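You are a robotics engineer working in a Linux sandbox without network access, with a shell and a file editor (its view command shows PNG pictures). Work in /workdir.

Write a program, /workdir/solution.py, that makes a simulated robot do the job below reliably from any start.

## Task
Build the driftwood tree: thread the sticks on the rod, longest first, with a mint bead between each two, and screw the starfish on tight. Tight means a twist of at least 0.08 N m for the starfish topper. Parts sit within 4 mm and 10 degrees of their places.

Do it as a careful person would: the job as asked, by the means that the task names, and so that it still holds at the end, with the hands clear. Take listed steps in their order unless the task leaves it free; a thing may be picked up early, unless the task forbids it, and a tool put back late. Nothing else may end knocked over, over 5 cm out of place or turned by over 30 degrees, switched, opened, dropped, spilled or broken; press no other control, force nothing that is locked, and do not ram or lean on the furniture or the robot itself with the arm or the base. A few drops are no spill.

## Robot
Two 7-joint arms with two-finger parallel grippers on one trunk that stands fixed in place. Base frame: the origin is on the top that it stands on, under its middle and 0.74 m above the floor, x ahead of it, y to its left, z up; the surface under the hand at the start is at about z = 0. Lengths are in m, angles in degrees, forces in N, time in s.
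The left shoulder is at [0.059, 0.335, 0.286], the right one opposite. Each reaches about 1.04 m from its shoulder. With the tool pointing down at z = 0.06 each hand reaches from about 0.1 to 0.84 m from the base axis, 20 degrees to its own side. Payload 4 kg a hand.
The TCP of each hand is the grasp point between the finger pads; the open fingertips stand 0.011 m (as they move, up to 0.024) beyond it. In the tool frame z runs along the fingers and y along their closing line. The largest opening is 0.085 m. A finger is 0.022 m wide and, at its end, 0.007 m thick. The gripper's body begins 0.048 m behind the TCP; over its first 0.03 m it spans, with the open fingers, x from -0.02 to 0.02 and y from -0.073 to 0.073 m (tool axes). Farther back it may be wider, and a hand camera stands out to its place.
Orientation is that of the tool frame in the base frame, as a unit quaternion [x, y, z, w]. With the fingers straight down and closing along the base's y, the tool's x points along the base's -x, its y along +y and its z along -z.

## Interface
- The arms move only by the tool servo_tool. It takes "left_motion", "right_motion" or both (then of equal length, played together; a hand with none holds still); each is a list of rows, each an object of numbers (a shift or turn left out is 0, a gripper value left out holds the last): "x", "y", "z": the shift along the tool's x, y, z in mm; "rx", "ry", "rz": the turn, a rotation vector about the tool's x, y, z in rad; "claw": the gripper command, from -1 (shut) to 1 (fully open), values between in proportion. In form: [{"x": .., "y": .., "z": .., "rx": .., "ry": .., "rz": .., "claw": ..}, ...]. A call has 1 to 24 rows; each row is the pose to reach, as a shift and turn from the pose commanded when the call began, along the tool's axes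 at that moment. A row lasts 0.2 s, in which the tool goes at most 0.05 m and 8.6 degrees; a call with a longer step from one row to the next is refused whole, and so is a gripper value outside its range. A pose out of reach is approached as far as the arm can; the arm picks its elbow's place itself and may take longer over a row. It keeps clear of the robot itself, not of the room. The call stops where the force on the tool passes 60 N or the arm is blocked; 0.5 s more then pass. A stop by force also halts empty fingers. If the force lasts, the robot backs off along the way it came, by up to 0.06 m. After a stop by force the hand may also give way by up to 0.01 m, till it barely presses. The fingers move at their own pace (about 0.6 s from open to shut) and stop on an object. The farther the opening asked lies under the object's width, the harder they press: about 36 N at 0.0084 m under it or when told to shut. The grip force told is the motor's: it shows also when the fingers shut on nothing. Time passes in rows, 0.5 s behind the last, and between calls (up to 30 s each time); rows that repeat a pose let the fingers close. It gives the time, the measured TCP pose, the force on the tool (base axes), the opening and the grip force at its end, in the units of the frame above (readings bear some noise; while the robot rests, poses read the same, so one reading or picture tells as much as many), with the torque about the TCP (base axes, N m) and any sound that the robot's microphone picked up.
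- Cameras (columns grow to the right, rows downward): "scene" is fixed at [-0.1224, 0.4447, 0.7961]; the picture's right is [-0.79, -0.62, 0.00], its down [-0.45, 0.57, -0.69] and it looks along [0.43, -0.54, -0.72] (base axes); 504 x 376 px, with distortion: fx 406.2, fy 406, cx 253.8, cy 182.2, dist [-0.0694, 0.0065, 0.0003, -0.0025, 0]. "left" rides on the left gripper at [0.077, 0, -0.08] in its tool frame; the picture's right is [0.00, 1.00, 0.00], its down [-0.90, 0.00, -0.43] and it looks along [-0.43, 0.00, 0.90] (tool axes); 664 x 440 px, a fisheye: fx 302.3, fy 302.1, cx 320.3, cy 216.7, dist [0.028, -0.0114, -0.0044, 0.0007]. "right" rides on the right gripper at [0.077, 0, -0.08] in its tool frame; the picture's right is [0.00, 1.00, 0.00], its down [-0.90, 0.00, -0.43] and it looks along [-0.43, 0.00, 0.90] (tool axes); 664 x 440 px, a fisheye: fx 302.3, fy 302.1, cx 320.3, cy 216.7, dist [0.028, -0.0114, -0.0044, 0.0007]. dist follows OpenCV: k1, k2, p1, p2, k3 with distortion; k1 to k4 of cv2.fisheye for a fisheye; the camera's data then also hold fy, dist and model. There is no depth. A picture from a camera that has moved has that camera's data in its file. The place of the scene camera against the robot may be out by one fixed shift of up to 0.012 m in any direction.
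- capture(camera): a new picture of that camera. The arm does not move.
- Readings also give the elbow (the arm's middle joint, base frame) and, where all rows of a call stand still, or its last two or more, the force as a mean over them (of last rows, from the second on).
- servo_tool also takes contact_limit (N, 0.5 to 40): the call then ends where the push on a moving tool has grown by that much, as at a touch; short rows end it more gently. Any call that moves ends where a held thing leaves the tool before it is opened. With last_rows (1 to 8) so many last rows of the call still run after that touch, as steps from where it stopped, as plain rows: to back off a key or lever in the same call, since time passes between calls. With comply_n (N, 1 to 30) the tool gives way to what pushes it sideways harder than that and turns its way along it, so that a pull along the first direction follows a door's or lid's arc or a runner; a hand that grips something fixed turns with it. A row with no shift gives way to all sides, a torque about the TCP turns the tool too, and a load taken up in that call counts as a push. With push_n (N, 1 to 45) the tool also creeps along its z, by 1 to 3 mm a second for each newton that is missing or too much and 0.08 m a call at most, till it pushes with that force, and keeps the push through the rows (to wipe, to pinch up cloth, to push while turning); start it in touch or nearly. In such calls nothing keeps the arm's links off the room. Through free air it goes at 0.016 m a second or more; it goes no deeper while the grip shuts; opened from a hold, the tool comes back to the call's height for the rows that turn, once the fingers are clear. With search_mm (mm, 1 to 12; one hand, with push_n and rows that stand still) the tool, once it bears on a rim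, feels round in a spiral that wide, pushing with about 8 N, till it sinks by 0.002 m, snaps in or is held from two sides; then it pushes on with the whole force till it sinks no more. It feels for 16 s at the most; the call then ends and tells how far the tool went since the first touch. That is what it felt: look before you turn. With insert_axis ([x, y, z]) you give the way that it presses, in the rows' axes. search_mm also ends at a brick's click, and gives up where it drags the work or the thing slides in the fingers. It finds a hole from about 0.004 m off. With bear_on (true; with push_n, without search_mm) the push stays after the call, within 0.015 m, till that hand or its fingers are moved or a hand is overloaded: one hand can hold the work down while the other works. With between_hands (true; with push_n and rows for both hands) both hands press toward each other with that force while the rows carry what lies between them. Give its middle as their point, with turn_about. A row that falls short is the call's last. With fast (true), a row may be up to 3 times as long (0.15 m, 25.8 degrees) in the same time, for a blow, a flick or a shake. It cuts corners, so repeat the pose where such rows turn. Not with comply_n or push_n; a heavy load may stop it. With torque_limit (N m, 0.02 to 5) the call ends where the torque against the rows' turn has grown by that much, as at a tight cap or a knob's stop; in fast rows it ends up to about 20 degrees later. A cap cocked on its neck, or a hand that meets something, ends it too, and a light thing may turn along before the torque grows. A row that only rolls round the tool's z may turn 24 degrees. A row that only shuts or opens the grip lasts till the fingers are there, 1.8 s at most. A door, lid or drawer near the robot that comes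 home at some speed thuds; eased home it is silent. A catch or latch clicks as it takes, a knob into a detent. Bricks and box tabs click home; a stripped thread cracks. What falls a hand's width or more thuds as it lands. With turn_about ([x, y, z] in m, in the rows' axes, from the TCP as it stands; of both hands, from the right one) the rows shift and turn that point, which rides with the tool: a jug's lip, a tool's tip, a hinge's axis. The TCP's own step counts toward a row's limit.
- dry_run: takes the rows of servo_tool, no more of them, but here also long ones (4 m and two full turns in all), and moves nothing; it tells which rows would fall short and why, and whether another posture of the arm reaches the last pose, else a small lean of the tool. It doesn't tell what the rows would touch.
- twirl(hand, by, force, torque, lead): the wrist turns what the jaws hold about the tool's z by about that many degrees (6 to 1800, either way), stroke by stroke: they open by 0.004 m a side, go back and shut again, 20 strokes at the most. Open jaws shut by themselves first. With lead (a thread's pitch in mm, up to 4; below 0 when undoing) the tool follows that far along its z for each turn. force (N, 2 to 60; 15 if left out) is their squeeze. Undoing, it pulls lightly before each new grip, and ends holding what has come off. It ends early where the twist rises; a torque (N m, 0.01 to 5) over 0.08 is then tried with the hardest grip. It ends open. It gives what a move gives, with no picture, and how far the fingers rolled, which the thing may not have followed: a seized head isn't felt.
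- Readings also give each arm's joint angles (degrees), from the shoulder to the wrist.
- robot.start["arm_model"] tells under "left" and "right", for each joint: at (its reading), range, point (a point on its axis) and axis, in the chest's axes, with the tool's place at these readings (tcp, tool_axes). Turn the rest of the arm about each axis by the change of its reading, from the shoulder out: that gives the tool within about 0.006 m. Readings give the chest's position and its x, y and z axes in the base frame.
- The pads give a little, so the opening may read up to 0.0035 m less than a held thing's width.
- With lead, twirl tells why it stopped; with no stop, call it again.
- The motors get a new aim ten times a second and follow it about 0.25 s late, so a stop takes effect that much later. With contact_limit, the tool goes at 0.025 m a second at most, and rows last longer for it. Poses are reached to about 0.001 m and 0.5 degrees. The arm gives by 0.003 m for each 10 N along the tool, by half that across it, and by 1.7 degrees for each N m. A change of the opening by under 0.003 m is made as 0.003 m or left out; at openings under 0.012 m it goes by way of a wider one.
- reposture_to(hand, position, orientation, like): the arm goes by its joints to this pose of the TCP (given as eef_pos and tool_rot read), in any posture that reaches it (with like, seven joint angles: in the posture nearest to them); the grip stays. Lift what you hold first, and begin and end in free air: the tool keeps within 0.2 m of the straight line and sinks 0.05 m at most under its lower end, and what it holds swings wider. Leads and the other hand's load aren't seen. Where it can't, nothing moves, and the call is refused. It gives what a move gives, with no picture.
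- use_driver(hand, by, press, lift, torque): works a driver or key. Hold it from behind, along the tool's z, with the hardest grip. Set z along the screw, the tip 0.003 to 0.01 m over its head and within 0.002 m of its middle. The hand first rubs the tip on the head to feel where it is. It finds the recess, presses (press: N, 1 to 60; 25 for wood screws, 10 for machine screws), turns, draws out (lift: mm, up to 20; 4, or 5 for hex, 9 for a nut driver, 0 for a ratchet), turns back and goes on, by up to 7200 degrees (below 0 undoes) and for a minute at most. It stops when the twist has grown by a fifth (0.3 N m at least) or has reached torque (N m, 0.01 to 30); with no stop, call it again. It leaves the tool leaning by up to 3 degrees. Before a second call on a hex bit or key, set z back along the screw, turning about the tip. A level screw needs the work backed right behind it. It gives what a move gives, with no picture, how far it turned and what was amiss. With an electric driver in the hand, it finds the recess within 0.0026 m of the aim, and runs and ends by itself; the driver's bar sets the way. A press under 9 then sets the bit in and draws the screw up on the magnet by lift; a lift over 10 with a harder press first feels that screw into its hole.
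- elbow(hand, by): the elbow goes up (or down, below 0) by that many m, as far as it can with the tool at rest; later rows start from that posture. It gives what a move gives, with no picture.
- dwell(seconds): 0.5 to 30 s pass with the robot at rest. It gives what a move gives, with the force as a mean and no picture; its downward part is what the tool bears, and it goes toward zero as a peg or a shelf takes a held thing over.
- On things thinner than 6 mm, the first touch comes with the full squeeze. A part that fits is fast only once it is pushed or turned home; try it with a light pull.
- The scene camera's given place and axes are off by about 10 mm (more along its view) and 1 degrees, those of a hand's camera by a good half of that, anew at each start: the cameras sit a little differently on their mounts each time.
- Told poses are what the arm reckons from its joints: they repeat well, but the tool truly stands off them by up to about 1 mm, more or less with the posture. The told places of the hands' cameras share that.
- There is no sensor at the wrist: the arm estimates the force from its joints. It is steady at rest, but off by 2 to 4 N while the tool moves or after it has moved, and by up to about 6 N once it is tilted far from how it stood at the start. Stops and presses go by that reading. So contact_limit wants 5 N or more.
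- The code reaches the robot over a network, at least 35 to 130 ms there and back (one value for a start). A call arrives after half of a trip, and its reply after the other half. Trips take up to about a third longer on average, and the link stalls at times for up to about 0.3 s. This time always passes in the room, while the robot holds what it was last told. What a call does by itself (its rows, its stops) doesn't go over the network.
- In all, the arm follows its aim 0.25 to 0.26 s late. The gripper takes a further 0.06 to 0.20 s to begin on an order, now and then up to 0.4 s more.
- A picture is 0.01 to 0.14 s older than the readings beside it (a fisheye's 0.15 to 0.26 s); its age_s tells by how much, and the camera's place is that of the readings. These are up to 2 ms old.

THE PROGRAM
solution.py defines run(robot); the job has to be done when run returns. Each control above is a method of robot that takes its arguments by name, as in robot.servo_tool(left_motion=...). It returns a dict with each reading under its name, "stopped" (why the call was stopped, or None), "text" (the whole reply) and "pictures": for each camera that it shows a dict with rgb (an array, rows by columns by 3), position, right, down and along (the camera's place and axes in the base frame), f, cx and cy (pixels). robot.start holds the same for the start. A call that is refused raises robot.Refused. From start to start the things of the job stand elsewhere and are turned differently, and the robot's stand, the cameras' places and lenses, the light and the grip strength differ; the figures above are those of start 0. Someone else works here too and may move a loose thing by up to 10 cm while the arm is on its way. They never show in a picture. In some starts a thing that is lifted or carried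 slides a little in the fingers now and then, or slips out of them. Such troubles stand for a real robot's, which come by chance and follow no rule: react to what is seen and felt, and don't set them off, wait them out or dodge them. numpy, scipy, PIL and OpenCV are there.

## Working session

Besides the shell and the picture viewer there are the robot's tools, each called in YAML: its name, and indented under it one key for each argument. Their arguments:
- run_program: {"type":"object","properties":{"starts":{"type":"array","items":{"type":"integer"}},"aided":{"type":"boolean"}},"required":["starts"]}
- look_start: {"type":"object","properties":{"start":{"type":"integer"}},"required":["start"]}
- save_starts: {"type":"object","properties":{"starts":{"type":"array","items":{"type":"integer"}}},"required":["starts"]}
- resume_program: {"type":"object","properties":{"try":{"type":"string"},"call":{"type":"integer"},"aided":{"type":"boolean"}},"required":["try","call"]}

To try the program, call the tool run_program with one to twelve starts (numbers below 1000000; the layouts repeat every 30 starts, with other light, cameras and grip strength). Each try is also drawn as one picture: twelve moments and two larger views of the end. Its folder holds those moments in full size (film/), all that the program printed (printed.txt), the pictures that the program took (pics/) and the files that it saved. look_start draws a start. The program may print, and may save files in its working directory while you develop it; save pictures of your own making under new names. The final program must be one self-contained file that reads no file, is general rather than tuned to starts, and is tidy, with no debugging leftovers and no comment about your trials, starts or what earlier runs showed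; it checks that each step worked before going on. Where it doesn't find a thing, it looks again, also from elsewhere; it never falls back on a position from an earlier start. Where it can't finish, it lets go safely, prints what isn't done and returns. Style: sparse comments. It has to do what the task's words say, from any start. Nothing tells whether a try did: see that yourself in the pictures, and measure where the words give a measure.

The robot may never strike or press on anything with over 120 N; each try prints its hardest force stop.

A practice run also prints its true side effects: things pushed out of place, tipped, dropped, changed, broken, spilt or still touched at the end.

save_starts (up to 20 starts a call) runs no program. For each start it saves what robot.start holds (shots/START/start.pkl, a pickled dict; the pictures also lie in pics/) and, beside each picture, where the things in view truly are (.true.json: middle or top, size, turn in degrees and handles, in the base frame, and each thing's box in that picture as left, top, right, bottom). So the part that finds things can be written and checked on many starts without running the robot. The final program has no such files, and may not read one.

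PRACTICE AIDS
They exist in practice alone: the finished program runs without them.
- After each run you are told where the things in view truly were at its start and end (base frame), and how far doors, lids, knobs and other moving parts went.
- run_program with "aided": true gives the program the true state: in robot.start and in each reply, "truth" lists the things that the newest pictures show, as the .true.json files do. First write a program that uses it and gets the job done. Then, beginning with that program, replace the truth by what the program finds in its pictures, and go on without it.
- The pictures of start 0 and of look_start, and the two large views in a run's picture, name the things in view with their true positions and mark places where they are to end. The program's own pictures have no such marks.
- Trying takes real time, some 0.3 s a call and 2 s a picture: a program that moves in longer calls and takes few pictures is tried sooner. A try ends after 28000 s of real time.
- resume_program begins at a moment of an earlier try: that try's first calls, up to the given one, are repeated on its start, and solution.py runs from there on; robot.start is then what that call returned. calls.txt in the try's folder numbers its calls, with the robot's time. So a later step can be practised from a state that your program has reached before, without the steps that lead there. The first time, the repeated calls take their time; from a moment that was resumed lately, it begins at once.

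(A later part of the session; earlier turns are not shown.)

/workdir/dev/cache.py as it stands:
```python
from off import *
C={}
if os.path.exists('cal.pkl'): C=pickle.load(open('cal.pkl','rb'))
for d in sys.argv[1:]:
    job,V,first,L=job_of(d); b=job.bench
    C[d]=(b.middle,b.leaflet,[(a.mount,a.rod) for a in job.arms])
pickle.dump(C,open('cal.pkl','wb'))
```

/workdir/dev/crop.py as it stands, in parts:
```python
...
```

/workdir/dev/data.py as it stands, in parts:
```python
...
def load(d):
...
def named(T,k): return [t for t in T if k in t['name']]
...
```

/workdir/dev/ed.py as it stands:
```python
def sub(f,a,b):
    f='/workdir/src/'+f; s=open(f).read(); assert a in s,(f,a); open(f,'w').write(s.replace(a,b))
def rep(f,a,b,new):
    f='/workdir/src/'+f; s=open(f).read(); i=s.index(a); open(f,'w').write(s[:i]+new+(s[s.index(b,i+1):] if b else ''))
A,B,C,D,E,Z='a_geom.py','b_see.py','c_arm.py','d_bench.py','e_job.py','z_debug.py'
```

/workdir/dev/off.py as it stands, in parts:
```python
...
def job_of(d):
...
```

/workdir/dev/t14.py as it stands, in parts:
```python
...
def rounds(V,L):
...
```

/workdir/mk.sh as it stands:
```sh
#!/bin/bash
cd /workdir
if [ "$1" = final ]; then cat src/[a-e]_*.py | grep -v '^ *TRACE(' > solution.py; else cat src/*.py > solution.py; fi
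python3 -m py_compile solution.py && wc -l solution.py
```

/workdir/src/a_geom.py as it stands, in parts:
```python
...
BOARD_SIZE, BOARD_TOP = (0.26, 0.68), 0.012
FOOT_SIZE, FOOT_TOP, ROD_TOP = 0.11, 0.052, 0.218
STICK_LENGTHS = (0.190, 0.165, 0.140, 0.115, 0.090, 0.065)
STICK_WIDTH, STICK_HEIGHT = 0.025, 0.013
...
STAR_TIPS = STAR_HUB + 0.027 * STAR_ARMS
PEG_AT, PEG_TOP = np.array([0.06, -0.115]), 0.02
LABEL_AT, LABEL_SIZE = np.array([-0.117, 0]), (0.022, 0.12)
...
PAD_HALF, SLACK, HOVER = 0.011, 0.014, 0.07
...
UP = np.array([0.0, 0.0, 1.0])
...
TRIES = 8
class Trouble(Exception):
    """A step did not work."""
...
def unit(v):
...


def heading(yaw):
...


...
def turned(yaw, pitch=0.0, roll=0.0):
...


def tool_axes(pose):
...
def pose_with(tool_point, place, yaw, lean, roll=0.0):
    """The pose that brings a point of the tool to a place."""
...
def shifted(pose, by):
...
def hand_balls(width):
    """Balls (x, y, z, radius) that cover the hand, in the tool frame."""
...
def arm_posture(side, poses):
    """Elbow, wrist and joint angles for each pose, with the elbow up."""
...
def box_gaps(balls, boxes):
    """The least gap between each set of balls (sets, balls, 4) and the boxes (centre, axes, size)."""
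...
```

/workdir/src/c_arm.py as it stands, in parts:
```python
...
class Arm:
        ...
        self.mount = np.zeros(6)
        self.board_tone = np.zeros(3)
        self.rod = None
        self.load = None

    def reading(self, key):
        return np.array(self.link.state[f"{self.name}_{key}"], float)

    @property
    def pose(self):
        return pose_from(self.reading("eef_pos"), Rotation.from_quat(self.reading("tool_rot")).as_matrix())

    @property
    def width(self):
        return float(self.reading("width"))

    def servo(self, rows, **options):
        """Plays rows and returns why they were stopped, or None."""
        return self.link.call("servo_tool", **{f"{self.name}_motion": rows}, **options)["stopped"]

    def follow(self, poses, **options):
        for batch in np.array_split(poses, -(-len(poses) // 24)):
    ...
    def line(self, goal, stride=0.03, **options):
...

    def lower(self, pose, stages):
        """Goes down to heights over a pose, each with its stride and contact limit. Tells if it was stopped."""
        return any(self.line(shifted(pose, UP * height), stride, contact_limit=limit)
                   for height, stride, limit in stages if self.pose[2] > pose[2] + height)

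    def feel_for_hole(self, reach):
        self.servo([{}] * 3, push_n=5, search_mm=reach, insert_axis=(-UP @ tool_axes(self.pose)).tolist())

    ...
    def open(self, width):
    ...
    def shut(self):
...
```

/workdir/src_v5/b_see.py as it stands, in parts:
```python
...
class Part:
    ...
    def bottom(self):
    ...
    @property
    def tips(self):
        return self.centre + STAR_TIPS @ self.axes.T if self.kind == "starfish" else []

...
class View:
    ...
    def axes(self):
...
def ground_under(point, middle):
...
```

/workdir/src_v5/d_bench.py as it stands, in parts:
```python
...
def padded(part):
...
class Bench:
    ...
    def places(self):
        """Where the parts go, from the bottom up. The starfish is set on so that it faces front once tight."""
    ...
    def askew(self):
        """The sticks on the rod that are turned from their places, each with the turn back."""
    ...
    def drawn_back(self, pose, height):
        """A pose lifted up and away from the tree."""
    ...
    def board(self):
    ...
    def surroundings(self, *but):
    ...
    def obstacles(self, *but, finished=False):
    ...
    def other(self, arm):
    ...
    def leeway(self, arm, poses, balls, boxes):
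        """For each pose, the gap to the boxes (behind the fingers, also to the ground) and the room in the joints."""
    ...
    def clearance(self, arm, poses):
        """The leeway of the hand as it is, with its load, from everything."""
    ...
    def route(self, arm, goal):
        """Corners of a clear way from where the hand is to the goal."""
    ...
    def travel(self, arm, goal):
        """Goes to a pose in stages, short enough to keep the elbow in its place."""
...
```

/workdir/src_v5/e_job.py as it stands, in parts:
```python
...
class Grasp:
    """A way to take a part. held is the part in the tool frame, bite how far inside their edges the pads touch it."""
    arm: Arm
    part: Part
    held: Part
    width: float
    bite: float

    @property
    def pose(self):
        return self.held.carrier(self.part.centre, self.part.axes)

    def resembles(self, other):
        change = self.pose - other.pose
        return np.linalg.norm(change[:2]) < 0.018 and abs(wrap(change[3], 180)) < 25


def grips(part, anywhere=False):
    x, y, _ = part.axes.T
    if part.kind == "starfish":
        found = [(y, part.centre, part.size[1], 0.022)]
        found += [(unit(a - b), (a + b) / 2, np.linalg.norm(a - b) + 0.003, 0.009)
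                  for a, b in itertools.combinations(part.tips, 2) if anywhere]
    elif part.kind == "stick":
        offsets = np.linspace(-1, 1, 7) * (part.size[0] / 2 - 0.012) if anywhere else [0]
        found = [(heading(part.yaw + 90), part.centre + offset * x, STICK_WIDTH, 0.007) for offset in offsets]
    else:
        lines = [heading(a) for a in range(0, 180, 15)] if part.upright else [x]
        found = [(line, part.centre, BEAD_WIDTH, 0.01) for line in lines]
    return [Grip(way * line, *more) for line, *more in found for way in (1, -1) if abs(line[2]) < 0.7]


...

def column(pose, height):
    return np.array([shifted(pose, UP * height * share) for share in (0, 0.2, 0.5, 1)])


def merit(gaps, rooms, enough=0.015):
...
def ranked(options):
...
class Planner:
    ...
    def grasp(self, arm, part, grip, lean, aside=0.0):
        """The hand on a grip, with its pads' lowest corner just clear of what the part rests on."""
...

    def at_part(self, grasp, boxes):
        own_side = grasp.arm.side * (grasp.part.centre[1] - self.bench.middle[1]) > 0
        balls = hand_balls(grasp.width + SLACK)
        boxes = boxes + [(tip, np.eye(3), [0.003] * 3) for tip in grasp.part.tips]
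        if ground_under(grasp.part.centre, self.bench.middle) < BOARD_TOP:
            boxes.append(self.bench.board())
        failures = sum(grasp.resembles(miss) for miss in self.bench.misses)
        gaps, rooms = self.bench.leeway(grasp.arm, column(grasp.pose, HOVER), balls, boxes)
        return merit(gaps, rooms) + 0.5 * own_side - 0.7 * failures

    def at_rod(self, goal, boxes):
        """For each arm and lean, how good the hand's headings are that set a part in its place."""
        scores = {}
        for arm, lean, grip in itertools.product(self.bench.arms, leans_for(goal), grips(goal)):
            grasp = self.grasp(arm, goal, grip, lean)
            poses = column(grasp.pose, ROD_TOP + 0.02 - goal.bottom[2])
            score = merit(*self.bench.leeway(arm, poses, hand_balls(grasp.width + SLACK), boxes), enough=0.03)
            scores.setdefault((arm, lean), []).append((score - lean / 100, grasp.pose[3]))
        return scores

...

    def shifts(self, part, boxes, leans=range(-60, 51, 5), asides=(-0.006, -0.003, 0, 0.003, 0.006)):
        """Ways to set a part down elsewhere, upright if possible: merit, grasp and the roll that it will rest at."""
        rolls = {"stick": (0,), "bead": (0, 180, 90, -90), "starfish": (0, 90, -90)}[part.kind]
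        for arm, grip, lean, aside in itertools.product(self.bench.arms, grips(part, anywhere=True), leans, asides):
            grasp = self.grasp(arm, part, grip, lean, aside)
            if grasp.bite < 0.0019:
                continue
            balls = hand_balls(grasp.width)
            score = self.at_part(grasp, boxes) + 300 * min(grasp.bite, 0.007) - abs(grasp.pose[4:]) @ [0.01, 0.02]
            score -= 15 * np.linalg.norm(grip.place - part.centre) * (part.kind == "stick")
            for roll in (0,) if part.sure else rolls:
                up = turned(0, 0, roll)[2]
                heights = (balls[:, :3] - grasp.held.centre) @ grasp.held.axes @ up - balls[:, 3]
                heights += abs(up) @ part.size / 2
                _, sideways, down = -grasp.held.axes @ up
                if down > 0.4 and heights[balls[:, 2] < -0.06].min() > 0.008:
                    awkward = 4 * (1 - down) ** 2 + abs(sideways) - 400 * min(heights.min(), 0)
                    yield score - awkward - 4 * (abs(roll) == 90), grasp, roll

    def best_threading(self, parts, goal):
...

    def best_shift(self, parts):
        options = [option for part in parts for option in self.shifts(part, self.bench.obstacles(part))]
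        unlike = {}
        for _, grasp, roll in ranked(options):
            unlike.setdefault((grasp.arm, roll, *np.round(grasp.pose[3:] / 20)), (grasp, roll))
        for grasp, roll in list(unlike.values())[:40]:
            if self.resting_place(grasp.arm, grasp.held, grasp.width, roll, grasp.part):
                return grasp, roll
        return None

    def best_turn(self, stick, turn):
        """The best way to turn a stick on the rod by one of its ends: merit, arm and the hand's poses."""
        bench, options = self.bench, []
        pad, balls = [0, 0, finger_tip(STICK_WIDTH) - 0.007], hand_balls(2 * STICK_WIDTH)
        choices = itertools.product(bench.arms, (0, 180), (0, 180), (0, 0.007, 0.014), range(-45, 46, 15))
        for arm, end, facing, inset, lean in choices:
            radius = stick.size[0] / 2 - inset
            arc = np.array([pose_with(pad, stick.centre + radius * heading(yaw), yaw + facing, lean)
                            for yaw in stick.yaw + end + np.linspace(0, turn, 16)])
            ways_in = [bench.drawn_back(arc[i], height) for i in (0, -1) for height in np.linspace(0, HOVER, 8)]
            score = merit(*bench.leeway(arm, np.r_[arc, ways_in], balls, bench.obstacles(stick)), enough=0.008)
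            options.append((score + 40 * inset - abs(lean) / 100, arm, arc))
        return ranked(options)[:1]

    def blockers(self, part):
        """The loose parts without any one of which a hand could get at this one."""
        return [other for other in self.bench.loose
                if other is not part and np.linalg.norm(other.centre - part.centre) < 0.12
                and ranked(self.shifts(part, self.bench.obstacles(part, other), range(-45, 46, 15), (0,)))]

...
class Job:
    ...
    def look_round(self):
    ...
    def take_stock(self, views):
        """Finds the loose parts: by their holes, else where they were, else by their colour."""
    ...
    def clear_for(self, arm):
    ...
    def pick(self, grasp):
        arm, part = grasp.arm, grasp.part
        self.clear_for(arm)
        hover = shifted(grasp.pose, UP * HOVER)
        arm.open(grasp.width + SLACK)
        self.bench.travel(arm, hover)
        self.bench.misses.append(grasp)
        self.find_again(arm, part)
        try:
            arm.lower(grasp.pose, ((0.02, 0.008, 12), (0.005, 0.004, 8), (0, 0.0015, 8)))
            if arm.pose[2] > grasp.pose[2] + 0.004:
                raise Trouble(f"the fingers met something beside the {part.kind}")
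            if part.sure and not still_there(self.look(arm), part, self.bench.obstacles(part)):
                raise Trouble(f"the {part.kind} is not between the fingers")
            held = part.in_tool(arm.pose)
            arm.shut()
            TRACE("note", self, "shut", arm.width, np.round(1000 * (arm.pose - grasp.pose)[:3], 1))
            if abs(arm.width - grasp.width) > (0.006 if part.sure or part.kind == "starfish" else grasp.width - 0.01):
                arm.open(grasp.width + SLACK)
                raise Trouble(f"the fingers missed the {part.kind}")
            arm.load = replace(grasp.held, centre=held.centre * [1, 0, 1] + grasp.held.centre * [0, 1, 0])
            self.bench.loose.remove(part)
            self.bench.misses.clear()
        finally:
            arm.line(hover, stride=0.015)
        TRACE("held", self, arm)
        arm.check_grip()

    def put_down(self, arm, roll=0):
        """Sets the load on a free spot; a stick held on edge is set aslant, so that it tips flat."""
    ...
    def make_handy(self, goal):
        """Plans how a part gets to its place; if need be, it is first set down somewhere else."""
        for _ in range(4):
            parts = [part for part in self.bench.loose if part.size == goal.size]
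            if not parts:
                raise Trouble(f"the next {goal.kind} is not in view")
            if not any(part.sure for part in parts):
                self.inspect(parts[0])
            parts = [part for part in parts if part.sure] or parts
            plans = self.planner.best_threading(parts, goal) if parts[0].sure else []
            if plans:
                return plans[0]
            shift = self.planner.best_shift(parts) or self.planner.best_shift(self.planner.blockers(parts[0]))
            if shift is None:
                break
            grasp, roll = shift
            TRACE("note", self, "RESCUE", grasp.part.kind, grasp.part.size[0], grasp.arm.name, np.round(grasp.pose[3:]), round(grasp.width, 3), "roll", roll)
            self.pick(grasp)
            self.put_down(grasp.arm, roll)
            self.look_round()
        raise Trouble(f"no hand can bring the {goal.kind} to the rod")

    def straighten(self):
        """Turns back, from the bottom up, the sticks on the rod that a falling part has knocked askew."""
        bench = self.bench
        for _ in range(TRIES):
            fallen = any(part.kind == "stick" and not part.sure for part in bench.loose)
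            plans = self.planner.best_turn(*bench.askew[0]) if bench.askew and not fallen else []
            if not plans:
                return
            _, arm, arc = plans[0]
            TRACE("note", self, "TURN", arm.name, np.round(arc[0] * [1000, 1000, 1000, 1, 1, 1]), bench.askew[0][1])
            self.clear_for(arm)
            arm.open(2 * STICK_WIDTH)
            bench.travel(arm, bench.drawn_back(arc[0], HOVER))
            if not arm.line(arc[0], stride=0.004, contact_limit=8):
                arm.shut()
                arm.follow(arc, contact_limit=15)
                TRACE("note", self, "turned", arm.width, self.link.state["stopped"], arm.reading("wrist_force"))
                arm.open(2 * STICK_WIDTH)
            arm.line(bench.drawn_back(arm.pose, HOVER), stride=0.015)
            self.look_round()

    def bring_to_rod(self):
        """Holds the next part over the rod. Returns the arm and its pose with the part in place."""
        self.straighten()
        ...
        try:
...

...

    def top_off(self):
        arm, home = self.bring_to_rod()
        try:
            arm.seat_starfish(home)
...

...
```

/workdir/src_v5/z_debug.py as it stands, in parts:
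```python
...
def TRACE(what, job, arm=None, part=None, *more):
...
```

```bash
cd /workdir && sed -n 1,75p runs/033_start138/out.txt | grep -v "stock\|Starting\|^  fit" | cut -c1-130 | head -60; cd dev; python3 - <<'EOF'
from data import *
C=load('/workdir/runs/033_start138')
print([(c['n'],c['where'][-2:][0]) for c in C if 'pick' in c['where'] and c['n']<490])
L=pickle.load(open('/workdir/runs/033_start138/log.pkl','rb')); last=None
for l in L[:490]:
    T=named(l.get('truth',[]),'starfish')
    if T:
        k=(T[0]['centre'],T[0]['yaw'],T[0]['tilt'])
        if k!=last: print(l['n'],l['where'][-4:-1],k,l.get('right_width'),(l.get('stopped') or '')[:50]); last=k
EOF
```

```text
  #71 inspected: true-est [-0.6 -0.3 -0.7] yaw 0 tilt 55
  #71 RESCUE starfish 0.054 right [177. -35.  11.] 0.035 roll 90
  #85 misfit 0.1 [-0.3 -1.5  0. ]
  #85 found: true-est [-1.2  1.4 -0.7] yaw 0 tilt 55
  #89 shut 0.036 [-0.2  0.6 -0.1]
  #90 held: true-est [-0.9  0.6 -0.4] yaw -1 tilt 53
  #95 TROUBLE the starfish slipped out of the fingers
  #140 inspected: true-est [ 0.1 -0.3 -1.7] yaw -2 tilt 80
  #140 RESCUE starfish 0.054 right [-7. 15.  0.] 0.054 roll 90
  #147 misfit 0.18 [-0.1  1.   0. ]
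  #147 found: true-est [-0.1  0.3 -1.7] yaw -2 tilt 80
  #151 shut 0.0453 [ 2.5  3.5 10.6]
  #153 TROUBLE the fingers missed the starfish
  #203 inspected: true-est [-0.1  0.3 -2.1] yaw -1 tilt 83
  #203 RESCUE starfish 0.054 right [-7. 15. -0.] 0.054 roll 90
  #212 misfit 0.16 [-0.9  0.8  0. ]
  #212 found: true-est [ 0.1 -0.3 -2.1] yaw -1 tilt 83
  #216 shut 0.0639 [-0.1  0.5  1.3]
  #218 TROUBLE the fingers missed the starfish
  #268 inspected: true-est [-0.5 -0.2 -1.4] yaw -1 tilt 84
  #268 RESCUE starfish 0.054 right [176. -15.   0.] 0.054 roll 90
  #271 misfit 0.18 [ 0.4 -0.2  0. ]
  #271 found: true-est [-0.5 -0.3 -1.4] yaw -1 tilt 84
  #275 shut 0.0645 [ 0.3  0.1 -0.5]
  #277 TROUBLE the fingers missed the starfish
  #335 inspected: true-est [-0.1  0.1 -1.2] yaw -1 tilt 84
  #335 RESCUE starfish 0.054 right [-180.  -15.    0.] 0.054 roll 90
  #338 misfit 0.2 [ 0.6 -0.3  0. ]
  #338 found: true-est [-0.1  0.1 -1.2] yaw -1 tilt 84
  #342 shut 0.0639 [ 0.1  0.2 -0.1]
  #344 TROUBLE the fingers missed the starfish
  #398 inspected: true-est [-0.3 -0.1 -1.4] yaw -1 tilt 84
  #398 RESCUE starfish 0.054 right [-180.  -15.    0.] 0.054 roll 90
  #403 misfit 0.19 [ 0.5 -0.2  0. ]
  #403 found: true-est [-0.2 -0.3 -1.4] yaw -1 tilt 84
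  #407 shut 0.0537 [2.5 1.4 3.8]
  #408 held: true-est [-0.8 -0.9 -4.3] yaw -15 tilt 78
  #413 put: true-est [ 1.8 -1.3  1.6] yaw -15 tilt 93
  #463 inspected: true-est [-0.5  0.6  0.3] yaw 0 tilt 91
  #463 RESCUE starfish 0.054 right [-65.  30.  -7.] 0.035 roll 0
  #466 misfit 0.06 [-0.4  1.2  0. ]
  #466 found: true-est [0.2 0.8 0.3] yaw 0 tilt 91
  #470 shut 0.036 [ 0.   0.2 -0.2]
  #471 held: true-est [ 0.7  0.4 -0.1] yaw 1 tilt 92
  #479 put: true-est [ 0.5  0.7 -0.5] yaw 15 tilt 2
  #518 PLAN 0 stick left [93. 36. 98.] 876.5
  #525 found: true-est [0.1 0.1 0.5] yaw -2 tilt 0
[(85, 'look'), (147, 'look'), (212, 'look'), (271, 'look'), (338, 'look'), (403, 'look'), (466, 'look')]
0 ['_run_module_as_main', '_run_code', '<module>'] ([0.427, 0.076, 0.027], -100.0, 55) 0.0852 
89 ['pick', 'shut', 'servo'] ([0.427, 0.077, 0.027], -102.0, 53) 0.036 
90 ['line', 'follow', 'servo'] ([0.427, 0.077, 0.097], -101.0, 53) 0.036 
91 ['travel', 'follow', 'servo'] ([0.413, 0.028, 0.167], -76.0, 62) 0.036 
92 ['travel', 'follow', 'servo'] ([0.407, 0.002, 0.164], -63.0, 67) 0.036 
93 ['travel', 'follow', 'servo'] ([0.393, -0.037, 0.143], -45.0, 74) 0.036 
94 ['put_down', 'travel', 'raise_elbow'] ([0.393, -0.037, 0.142], -45.0, 74) 0.036 
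95 ['travel', 'follow', 'servo'] ([0.419, -0.052, 0.014], 151.0, 81) 0.0087 stopped in row 4 (right hand): the held thing left
96 ['free_hands', 'shut', 'servo'] ([0.418, -0.052, 0.013], 152.0, 80) 0.0 
150 ['line', 'follow', 'servo'] ([0.418, -0.052, 0.014], 152.0, 79) 0.0687 
151 ['pick', 'shut', 'servo'] ([0.42, -0.053, 0.016], 147.0, 73) 0.0453 
152 ['pick', 'open', 'servo'] ([0.42, -0.055, 0.011], 154.0, 83) 0.0693 
215 ['line', 'follow', 'servo'] ([0.42, -0.053, 0.011], 155.0, 84) 0.0693 
216 ['pick', 'shut', 'servo'] ([0.42, -0.05, 0.011], 157.0, 84) 0.0639 
274 ['line', 'follow', 'servo'] ([0.419, -0.048, 0.011], 160.0, 84) 0.0684 
275 ['pick', 'shut', 'servo'] ([0.419, -0.046, 0.011], 161.0, 84) 0.0645 
341 ['line', 'follow', 'servo'] ([0.419, -0.044, 0.011], 162.0, 84) 0.0693 
342 ['pick', 'shut', 'servo'] ([0.419, -0.041, 0.011], 161.0, 84) 0.0639 
406 ['line', 'follow', 'servo'] ([0.419, -0.041, 0.011], 160.0, 84) 0.0687 
407 ['pick', 'shut', 'servo'] ([0.42, -0.039, 0.012], 151.0, 82) 0.0537 
408 ['line', 'follow', 'servo'] ([0.416, -0.042, 0.072], 147.0, 78) 0.0537 
409 ['put_down', 'travel', 'raise_elbow'] ([0.416, -0.042, 0.073], 147.0, 78) 0.0537 
410 ['travel', 'follow', 'servo'] ([0.403, -0.058, 0.076], 152.0, 79) 0.0537 
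411 ['travel', 'follow', 'servo'] ([0.366, -0.108, 0.086], 167.0, 82) 0.0537 
412 ['line', 'follow', 'servo'] ([0.367, -0.108, 0.028], 167.0, 83) 0.0537 
413 ['line', 'follow', 'servo'] ([0.367, -0.108, 0.02], 165.0, 93) 0.0528 stopped in row 17 (right hand): the force on the t
414 ['let_go', 'open', 'servo'] ([0.367, -0.108, 0.02], 165.0, 91) 0.0672 
470 ['pick', 'shut', 'servo'] ([0.367, -0.109, 0.02], 166.0, 92) 0.036 
471 ['line', 'follow', 'servo'] ([0.367, -0.109, 0.09], 166.0, 92) 0.036 
472 ['travel', 'follow', 'servo'] ([0.418, -0.067, 0.179], 143.0, 68) 0.0351 
473 ['travel', 'follow', 'servo'] ([0.46, -0.039, 0.19], 127.0, 50) 0.0345 
474 ['travel', 'follow', 'servo'] ([0.469, -0.033, 0.186], 113.0, 40) 0.0345 
475 ['travel', 'follow', 'servo'] ([0.431, -0.054, 0.156], 95.0, 23) 0.0345 
477 ['travel', 'follow', 'servo'] ([0.367, -0.089, 0.113], 60.0, 1) 0.0345 
478 ['line', 'follow', 'servo'] ([0.367, -0.088, 0.056], 59.0, 2) 0.0345 
479 ['line', 'follow', 'servo'] ([0.367, -0.089, 0.044], 60.0, 2) 0.0345 stopped in row 16 (right hand): the force on the t
480 ['let_go', 'open', 'servo'] ([0.367, -0.089, 0.044], 60.0, 0) 0.0489 
```

```bash
cd /workdir/dev && python3 crop.py 3 110 2 330 290 033_138:147,212,338,466 033_140:148,201 2>&1 | tail -1; python3 - <<'EOF'
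from data import *
C=load('/workdir/runs/033_start140')
print([(c['n']) for c in C if 'pick' in c['where'] and c['n']<350])
L=pickle.load(open('/workdir/runs/033_start140/log.pkl','rb')); last=None
for l in L[:350]:
    T=named(l.get('truth',[]),'starfish')
    if T and not 'travel' in l['where']:
        k=(T[0]['centre'],T[0]['yaw'],T[0]['tilt'])
        if k!=last: print(l['n'],l['where'][-4:-1],k,l.get('right_width'),(l.get('stopped') or '')[:50]); last=k
EOF
grep -E "inspected|RESCUE|TROUBLE|found|shut" ../runs/033_start140/out.txt | head -20 | cut -c1-100
```

```text
[82, 148, 201, 263, 327]
0 ['_run_module_as_main', '_run_code', '<module>'] ([0.48, -0.122, 0.025], 79.0, 53) 0.0851 
86 ['pick', 'shut', 'servo'] ([0.48, -0.123, 0.025], 80.0, 53) 0.036 
87 ['line', 'follow', 'servo'] ([0.481, -0.123, 0.095], 80.0, 53) 0.036 
95 ['line', 'follow', 'servo'] ([0.419, -0.111, 0.032], -180.0, 85) 0.036 
96 ['line', 'follow', 'servo'] ([0.419, -0.11, 0.02], -180.0, 90) 0.0355 stopped in row 14 (right hand): the force on the t
97 ['let_go', 'open', 'servo'] ([0.418, -0.111, 0.02], -180.0, 91) 0.0499 
150 ['line', 'follow', 'servo'] ([0.418, -0.111, 0.02], 180.0, 90) 0.0493 stopped in row 4 (right hand): the force on the to
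151 ['line', 'follow', 'servo'] ([0.418, -0.111, 0.02], 180.0, 91) 0.0493 
205 ['pick', 'shut', 'servo'] ([0.418, -0.111, 0.02], -180.0, 92) 0.0544 
206 ['line', 'follow', 'servo'] ([0.419, -0.111, 0.089], -180.0, 92) 0.0544 
208 ['line', 'follow', 'servo'] ([0.418, -0.111, 0.031], 166.0, 89) 0.0544 
209 ['line', 'follow', 'servo'] ([0.418, -0.11, 0.02], 165.0, 91) 0.0544 stopped in row 18 (right hand): the force on the t
210 ['let_go', 'open', 'servo'] ([0.418, -0.111, 0.02], 165.0, 91) 0.0685 
265 ['line', 'follow', 'servo'] ([0.418, -0.111, 0.02], 161.0, 91) 0.0493 
266 ['line', 'follow', 'servo'] ([0.418, -0.111, 0.02], 158.0, 91) 0.0493 
267 ['pick', 'shut', 'servo'] ([0.418, -0.11, 0.02], 162.0, 91) 0.036 
268 ['line', 'follow', 'servo'] ([0.418, -0.11, 0.089], 161.0, 91) 0.036 
270 ['line', 'follow', 'servo'] ([0.419, 0.111, 0.032], 161.0, 88) 0.036 
271 ['line', 'follow', 'servo'] ([0.419, 0.112, 0.021], 161.0, 87) 0.036 stopped in row 16 (right hand): the force on the t
272 ['let_go', 'open', 'servo'] ([0.417, 0.113, 0.02], 160.0, 91) 0.0499 
331 ['pick', 'shut', 'servo'] ([0.418, 0.112, 0.02], 162.0, 91) 0.0848 
332 ['line', 'follow', 'servo'] ([0.419, 0.113, 0.084], 161.0, 91) 0.0848 
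338 ['line', 'follow', 'servo'] ([0.419, -0.052, 0.056], 16.0, 4) 0.0848 
339 ['line', 'follow', 'servo'] ([0.419, -0.052, 0.044], 15.0, 3) 0.0848 stopped in row 17 (left hand): the force on the to
340 ['let_go', 'open', 'servo'] ([0.418, -0.054, 0.044], 15.0, 0) 0.0848 
  #73 inspected: true-est [-0.2 -0.3 -0.6] yaw -1 tilt 53
  #73 RESCUE starfish 0.054 right [ -2.  34. -13.] 0.035 roll 90
  #82 found: true-est [ 0.3  0.2 -0.6] yaw -1 tilt 53
  #86 shut 0.036 [-0.1 -0.2  0.2]
  #145 inspected: true-est [-0.4  0.5  0.1] yaw 0 tilt 91
  #145 RESCUE starfish 0.054 right [162. -10.   0.] 0.035 roll 90
  #148 found: true-est [-0.1  0.6  0.1] yaw 0 tilt 91
  #151 TROUBLE the fingers met something beside the starfish
  #198 inspected: true-est [-0.3  0.5  0. ] yaw 0 tilt 91
  #198 RESCUE starfish 0.054 right [162.  -0.   0.] 0.054 roll 90
  #201 found: true-est [-0.3  0.5  0. ] yaw 0 tilt 91
  #205 shut 0.0544 [-0.6  0.1  0.2]
  #259 inspected: true-est [-0.2  0.2 -0.1] yaw -1 tilt 91
  #259 RESCUE starfish 0.054 right [147. -15.   0.] 0.035 roll 90
  #263 found: true-est [-0.3  0.1 -0.1] yaw -1 tilt 91
  #267 shut 0.036 [-0.1  0.4  0.6]
  #322 inspected: true-est [ 0.1 -0.3  0.5] yaw 0 tilt 91
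  #322 RESCUE starfish 0.054 left [-76.  45.   3.] 0.035 roll 0
  #327 found: true-est [-0.3 -0.1  0.5] yaw 0 tilt 91
  #331 shut 0.0355 [-0.4 -0.5  4.2]
```

View /workdir/view/a.png

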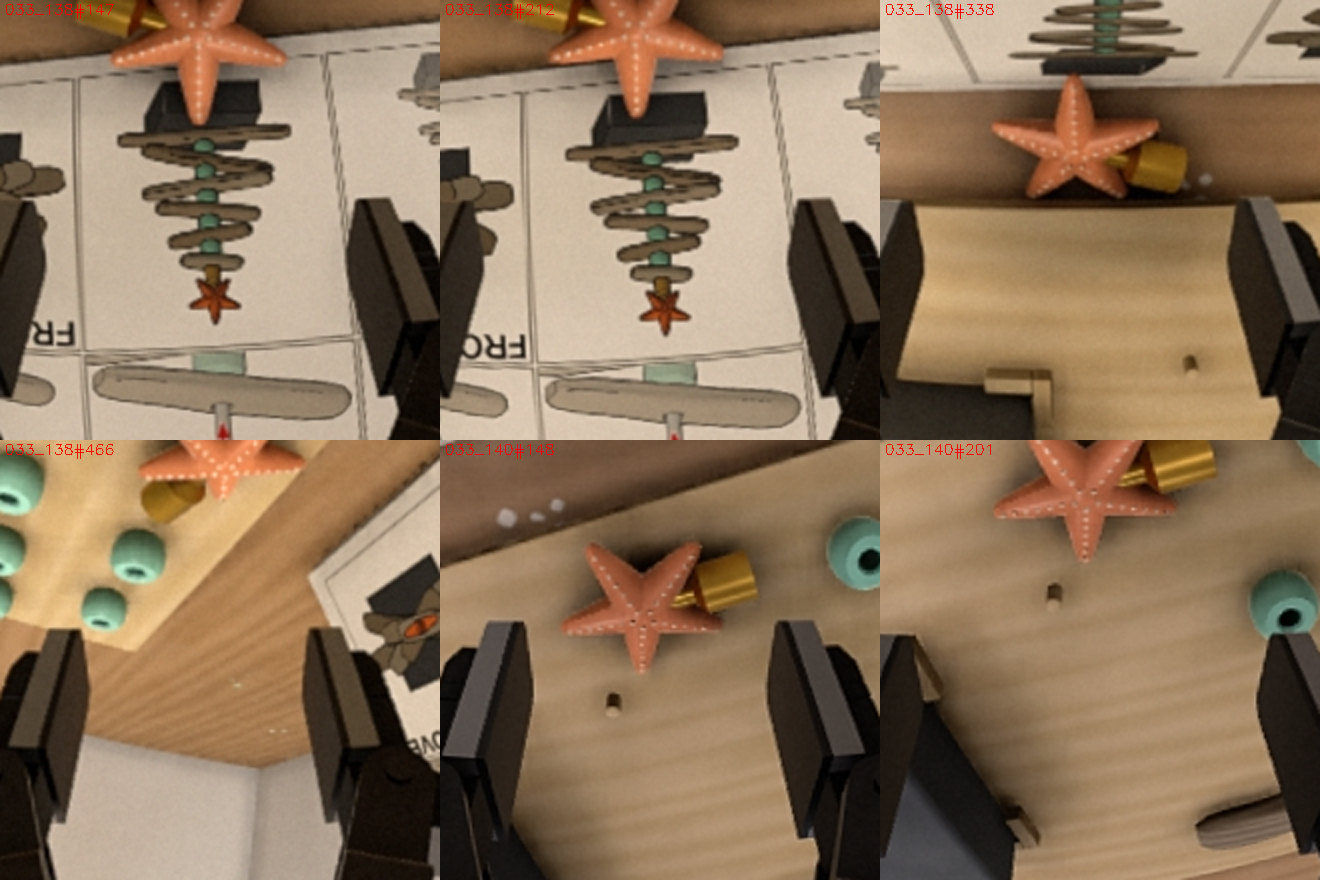

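```bash
cd /workdir/dev && cat > /tmp/e.py <<'EOF'
from ed import *
sub(A,'PEG_AT, PEG_TOP','SOCKET_AT = np.array([0, 0, -0.025])\nPEG_AT, PEG_TOP')
sub(E,'''    bite: float

''','''    bite: float
    low: bool = False

''')
sub(E,'''    def resembles(self, other):''','''    @property
    def way_out(self):
        """Straight up, or backward and low from under the branches."""
        return np.r_[-0.09 * unit(tool_axes(self.pose)[:2, 2]), 0.024] if self.low else UP * HOVER

    def resembles(self, other):''')
sub(E,'''def column(pose, height):
    return np.array([shifted(pose, UP * height * share) for share in (0, 0.2, 0.5, 1)])''','''def sweep(pose, by):
    return np.array([shifted(pose, by * share) for share in (0, 0.2, 0.5, 1)])''')
sub(E,'column(grasp.pose, ROD_TOP + 0.02 - goal.bottom[2])','sweep(grasp.pose, UP * (ROD_TOP + 0.02 - goal.bottom[2]))')
rep(E,'    def at_part(self, grasp, boxes):','    def at_rod(','''    def at_part(self, grasp, boxes):
        bench, part = self.bench, grasp.part
        if ground_under(part.centre, bench.middle) < BOARD_TOP:
            boxes = boxes + [bench.board()]
        poses = sweep(grasp.pose, grasp.way_out)
        gaps, rooms = bench.leeway(grasp.arm, poses, hand_balls(grasp.width + SLACK), boxes + part.prongs)
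        if gaps.min() > 0:
            drawn = box_gaps(part.balls + np.pad(poses[:, :3] - poses[0, :3], ((0, 0), (0, 1)))[:, None], boxes)
            if drawn.min() < min(drawn[0], 0) - 0.004:
                return -np.inf
        own_side = grasp.arm.side * (part.centre[1] - bench.middle[1]) > 0
        failures = sum(grasp.resembles(miss) for miss in bench.misses)
        return merit(gaps, rooms) + 0.5 * own_side - 0.7 * failures

''')
rep(B,'    def tips(self):','    @property','''    def prongs(self):
        """Boxes round what sticks out of a starfish: its tips and, when it lies, its socket."""
        if self.kind != "starfish":
            return []
        prongs = [(tip, [0.003] * 3) for tip in STAR_TIPS] + [(SOCKET_AT, (0.018, 0.014, 0.022))] * (not self.upright)
        return [(self.centre + self.axes @ place, self.axes, size) for place, size in prongs]

''')
sub(E,'itertools.combinations(part.tips, 2)','itertools.combinations(part.centre + STAR_TIPS @ part.axes.T, 2)')
sub(E,'asides=(-0.006, -0.003, 0, 0.003, 0.006)):','asides=(-0.006, -0.003, 0, 0.003, 0.006), low=False):')
sub(E,'grasp = self.grasp(arm, part, grip, lean, aside)\n','grasp = replace(self.grasp(arm, part, grip, lean, aside), low=low)\n')
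sub(E,'''    def best_shift(self, parts):
        options = [option for part in parts for option in self.shifts(part, self.bench.obstacles(part))]
''','''    def best_shift(self, parts):
        """How to shift one of the parts: from above, else from the side, else first what is in the way. May be None."""
        return (self.first_shift(parts) or self.first_shift(parts, leans=(-70, -60, -50, -35, -20, 20, 35), low=True)
                or self.first_shift(self.blockers(parts[0])))

    def first_shift(self, parts, **how):
        options = [option for part in parts for option in self.shifts(part, self.bench.obstacles(part), **how)]
''')
sub(E,'shift = self.planner.best_shift(parts) or self.planner.best_shift(self.planner.blockers(parts[0]))','shift = self.planner.best_shift(parts)')
sub(E,'hover = shifted(grasp.pose, UP * HOVER)','hover = shifted(grasp.pose, grasp.way_out)')
sub(E,'''            arm.lower(grasp.pose, ((0.02, 0.008, 12), (0.005, 0.004, 8), (0, 0.0015, 8)))
            if arm.pose[2] > grasp.pose[2] + 0.004:''','''            arm.lower(grasp.pose, ((0.02, 0.008, 12), (0.005, 0.004, 8), (0, 0.0015, 8)), unit(grasp.way_out))
            if (arm.pose - grasp.pose)[:3] @ unit(grasp.way_out) > 0.004:''')
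sub(E,'round(grasp.width, 3), "roll", roll)','round(grasp.width, 3), "roll", roll, "LOW" * grasp.low)')
rep(C,'    def lower(self','    def feel_for_hole','''    def lower(self, pose, stages, up=UP):
        """Goes down to heights over a pose, each with its stride and contact limit. Tells if it was stopped."""
        return any(self.line(shifted(pose, up * height), stride, contact_limit=limit)
                   for height, stride, limit in stages if (self.pose - pose)[:3] @ up > height)

''')
EOF
PYTHONPATH=. python3 /tmp/e.py; grep -n "column\|\.tips" ../src/*.py; cat > t20.py <<'EOF'
from off import *
# reachability of a part beside the foot under the branches
job,V,first,L=job_of('029_107'); b=job.bench; lf=b.leaflet; m0=b.middle.copy(); P=job.planner
job.link.state=L[-1]
b.middle=np.array(eval(sys.argv[1])); b.leaflet=(lf[0]+np.r_[b.middle-m0,0],*lf[1:])
n=int(sys.argv[2]); yaw=float(sys.argv[3]); b.stack=b.places[:n]; g=b.places[n]
for y in eval(sys.argv[4]):
    row=[]; t0=time.time()
    for x in (-60,-30,0,30,60):
        p=replace(g,centre=np.r_[b.middle+np.array([x,y])/1000,BOARD_TOP+g.size[2]/2],axes=turned(yaw)); b.loose=[p]
        if P.best_threading([p],g): row.append('T'); continue
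        s=P.best_shift([p])
        row.append('NONE' if not s else '%s%s%d/%d'%('LOW'*s[0].low,s[0].arm.name[0],round(s[0].pose[3]),round(s[0].pose[4])))
    print(sys.argv[1:4],y,*['%-14s'%r for r in row],'%.0fs'%(time.time()-t0),flush=True)
EOF
(timeout 550 python3 t20.py 0.368,-0.07 9 0 -96,-76,76,96 > /tmp/o1 2>&1 & timeout 550 python3 t20.py 0.268,0.03 9 0 -96,-76,76,96 > /tmp/o2 2>&1; wait); cat /tmp/o1 /tmp/o2
```

```text
../src/b_see.py:154:    """Points of a plane; x runs along the columns."""
['0.368,-0.07', '9', '0'] -96 T              l60/15         LOWr90/35      LOWr135/20     T              57s
['0.368,-0.07', '9', '0'] -76 T              NONE           NONE           NONE           T              26s
['0.368,-0.07', '9', '0'] 76 T              NONE           NONE           NONE           T              25s
['0.368,-0.07', '9', '0'] 96 T              LOWr-45/20     LOWl-120/35    l-120/15       T              56s
['0.268,0.03', '9', '0'] -96 T              l60/15         LOWl75/20      LOWr135/20     T              54s
['0.268,0.03', '9', '0'] -76 l45/15         NONE           NONE           NONE           T              42s
['0.268,0.03', '9', '0'] 76 r-45/15        NONE           NONE           NONE           T              43s
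['0.268,0.03', '9', '0'] 96 T              LOWr-75/20     LOWl-120/35    l-120/15       T              55s
```

```bash
cd /workdir/dev && cat > /tmp/e.py <<'EOF'
from ed import *
sub(E,'''    low: bool = False
''','')
rep(E,'''    @property
    def way_out(self):''','    def resembles','')
sub(E,'''def sweep(pose, by):
    return np.array([shifted(pose, by * share) for share in (0, 0.2, 0.5, 1)])''','''def column(pose, height):
    return np.array([shifted(pose, UP * height * share) for share in (0, 0.2, 0.5, 1)])''')
sub(E,'sweep(grasp.pose, UP * (ROD_TOP + 0.02 - goal.bottom[2]))','column(grasp.pose, ROD_TOP + 0.02 - goal.bottom[2])')
sub(E,'sweep(grasp.pose, grasp.way_out)','column(grasp.pose, HOVER)')
sub(E,'''            drawn = box_gaps(''','''            lifted = box_gaps(''')
sub(E,'if drawn.min() < min(drawn[0], 0)','if lifted.min() < min(lifted[0], 0)')
sub(E,'asides=(-0.006, -0.003, 0, 0.003, 0.006), low=False):','asides=(-0.006, -0.003, 0, 0.003, 0.006)):')
sub(E,'grasp = replace(self.grasp(arm, part, grip, lean, aside), low=low)\n','grasp = self.grasp(arm, part, grip, lean, aside)\n')
rep(E,'    def best_shift(self, parts):','        unlike = {}','''    def best_shift(self, parts):
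        options = [option for part in parts for option in self.shifts(part, self.bench.obstacles(part))]
''')
sub(E,'hover = shifted(grasp.pose, grasp.way_out)','hover = shifted(grasp.pose, UP * HOVER)')
sub(E,'''(0, 0.0015, 8)), unit(grasp.way_out))
            if (arm.pose - grasp.pose)[:3] @ unit(grasp.way_out) > 0.004:''','''(0, 0.0015, 8)))
            if arm.pose[2] > grasp.pose[2] + 0.004:''')
rep(C,'    def lower(self','    def feel_for_hole','''    def lower(self, pose, stages):
        """Goes down to heights over a pose, each with its stride and contact limit. Tells if it was stopped."""
        return any(self.line(shifted(pose, UP * height), stride, contact_limit=limit)
                   for height, stride, limit in stages if self.pose[2] > pose[2] + height)

''')
rep(E,'''            shift = self.planner.best_shift(parts)
''','    def bring_to_rod','''            if not (self.shift(parts) or self.uncover(parts[0]) or self.shift(self.planner.blockers(parts[0]))):
                break
            self.look_round()
        raise Trouble(f"no hand can bring the {goal.kind} to the rod")

    def shift(self, parts):
        """Sets one of the parts down in a better place, if a hand can."""
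        plan = self.planner.best_shift(parts)
        if plan:
            grasp, roll = plan
            TRACE("note", self, "RESCUE", grasp.part.kind, grasp.part.size[0], grasp.arm.name, np.round(grasp.pose[3:]), round(grasp.width, 3), "roll", roll)
            self.pick(grasp)
            self.put_down(grasp.arm, roll)
        return bool(plan)

    def turn_stick(self, stick, turn):
        """Turns a stick on the rod by one of its ends, if a hand can. What lies on it turns along."""
        plans = self.planner.best_turn(stick, turn)
        for _, arm, arc in plans:
            TRACE("note", self, "TURN", arm.name, np.round(arc[0] * [1000, 1000, 1000, 1, 1, 1]), turn)
            self.clear_for(arm)
            arm.open(2 * STICK_WIDTH)
            self.bench.travel(arm, self.bench.drawn_back(arc[0], HOVER))
            if not arm.line(arc[0], stride=0.004, contact_limit=8):
                arm.shut()
                arm.follow(arc, contact_limit=15)
                TRACE("note", self, "turned", arm.width, self.link.state["stopped"], arm.reading("wrist_force"))
                arm.open(2 * STICK_WIDTH)
            arm.line(self.bench.drawn_back(arm.pose, HOVER), stride=0.015)
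        return bool(plans)

    def uncover(self, part):
        return any(self.turn_stick(self.bench.stack[0], turn) for _, turn in ranked(self.planner.swings(part)))

    def straighten(self):
        """Turns the sticks on the rod back to their places, from the bottom up."""
        bench = self.bench
        for _ in range(TRIES):
            fallen = any(part.kind == "stick" and not part.sure for part in bench.loose)
            if fallen or not bench.askew or not self.turn_stick(*bench.askew[0]):
                return
            self.look_round()

''')
sub(E,'''        bench, options = self.bench, []
        pad, balls''','''        bench, options = self.bench, []
        yaws = stick.yaw + np.linspace(0, turn, 16)
        swept = box_gaps(np.array([replace(stick, axes=turned(yaw)).balls for yaw in yaws]), bench.surroundings())
        if swept.min() < min(swept[0], 0):
            return []
        pad, balls''')
sub(E,'''            arc = np.array([pose_with(pad, stick.centre + radius * heading(yaw), yaw + facing, lean)
                            for yaw in stick.yaw + end + np.linspace(0, turn, 16)])''','''            arc = np.array([pose_with(pad, stick.centre + radius * heading(a), a + facing, lean) for a in yaws + end])''')
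sub(E,'''    def blockers(self, part):''','''    def swings(self, part):
        """Turns of the whole stack that let a hand get at a part under it, each with its merit."""
        stack = self.bench.stack
        for turn in (40, -40, 70, -70) if stack else ():
            boxes = self.bench.obstacles(part, *stack) + [padded(replace(p, axes=turned(p.yaw + turn))) for p in stack]
            for score, _, _ in ranked(self.shifts(part, boxes, range(-45, 46, 15), (0,)))[:1]:
                yield score - abs(turn) / 100, turn

    def blockers(self, part):''')
sub(E,'''    def uncover(self, part):
        return any(''','''    def uncover(self, part):
        near = np.linalg.norm(part.centre[:2] - self.bench.middle) < (STICK_LENGTHS[0] + part.size[0]) / 2 + 0.02
        return near and any(''')
sub(E,'''    def top_off(self):
''','''    def top_off(self):
        self.make_handy(self.bench.places[-1])
''')
sub(E,'''        for _ in range(4):
            parts = [''','''        for _ in range(TRIES):
            parts = [''')
EOF
PYTHONPATH=. python3 /tmp/e.py; cd ..; ./mk.sh; cd dev; python3 - <<'EOF'
s=open('t20.py').read()
s=s.replace("""        row.append('NONE' if not s else '%s%s%d/%d'%('LOW'*s[0].low,s[0].arm.name[0],round(s[0].pose[3]),round(s[0].pose[4])))
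""","""        pre=''
        if not s:
            ts=[t for _,t in ranked(P.swings(p)) if P.best_turn(b.stack[0],t)]
            if ts:
                pre='S%d'%ts[0]
                for q in b.stack: q.axes=turned(q.yaw+ts[0])
                if P.best_threading([p],g): row.append(pre+'T'); b.stack=b.places[:n]; continue
                s=P.best_shift([p]); b.stack=b.places[:n]
        row.append(pre+'NONE' if not s else '%s%s%d/%d'%(pre,s[0].arm.name[0],round(s[0].pose[3]),round(s[0].pose[4])))
""")
open('t20.py','w').write(s)
EOF
( (timeout 250 python3 t20.py 0.368,-0.07 9 0 -96,-76,68; timeout 300 python3 t20.py 0.318,0.03 11 0 -112,100) > /tmp/o1 2>&1 & (timeout 200 python3 t20.py 0.268,0.03 10 5 -80,72 ; timeout 200 python3 t20.py 0.268,0.03 10 70 -100,115; timeout 150 python3 t20.py 0.268,0.03 4 10 85,)> /tmp/o2 2>&1; wait); cat /tmp/o1 /tmp/o2
```

```text
1740 solution.py
['0.368,-0.07', '9', '0'] -96 T              l60/15         S-70T          S-40T          T              42s
['0.368,-0.07', '9', '0'] -76 T              S70T           S70T           S-70T          T              35s
['0.368,-0.07', '9', '0'] 68 T              NONE           NONE           NONE           l-150/15       42s
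['0.318,0.03', '11', '0'] -112 r-90/-5        l90/5          r90/10         r90/10         r-180/10       31s
['0.318,0.03', '11', '0'] 100 r0/15          l98/13         NONE           S40l-180/5     l90/-5         41s
['0.268,0.03', '10', '5'] -80 S40l5/-5       NONE           NONE           NONE           r-175/10       29s
['0.268,0.03', '10', '5'] 72 r5/10          NONE           NONE           NONE           S40l-175/0     28s
['0.268,0.03', '10', '70'] -100 T              S40T           S-70T          S-70T          l70/10         27s
['0.268,0.03', '10', '70'] 115 T              S-40T          S-70T          T              T              16s
['0.268,0.03', '4', '10'] 85 S-40r-170/0    S-40r-170/0    NONE           S-70l-170/10   S-70l-170/0    42s
```

```bash
cd /workdir/dev && timeout 200 python3 cache.py 033_132 033_140 033_138 > /dev/null; cat > t21.py <<'EOF'
from off import *
import io,contextlib
from t14 import rounds
job,V,first,L=job_of('033_132'); b=job.bench; P=job.planner
ns=rounds(V,L)[1]; b.stack=b.places[:6]
with contextlib.redirect_stdout(io.StringIO()):
    job.measure_fan=lambda v:None
    job.take_stock([V[n] for n in ns])
job.link.state=[l for l in L if l['n']==221][0]
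sc,g,yaw=job.make_handy(b.places[6]); arm=g.arm; goal=shifted(g.pose,UP*HOVER)
print(sc,arm.name,arm.pose,goal,b.other(arm).pose,b.clearance(arm,np.array([arm.pose,goal])),arm_posture(arm.side,np.array([arm.pose,goal]))[2])
try: t0=time.time(); print(np.array(b.route(arm,goal)))
except Trouble as e: print(e)
print(time.time()-t0)
EOF
timeout 200 python3 t21.py
```

```text
5.197473446559515 right [ 0.37 -0.08  0.27 89.95 25.81 -0.16] [  0.28   0.14   0.11 -87.42  26.     0.  ] [ 0.38  0.38  0.26 90.32 -0.08 -0.08] (array([0.03, 0.  ]), array([40.8 , 17.77])) [[ 20.97   7.6    0.   112.7  -30.18  53.75 -94.2 ]
 [ 70.23  56.87   0.    57.22   9.6   90.19  20.31]]
the right hand has no clear way
5.04416036605835
```

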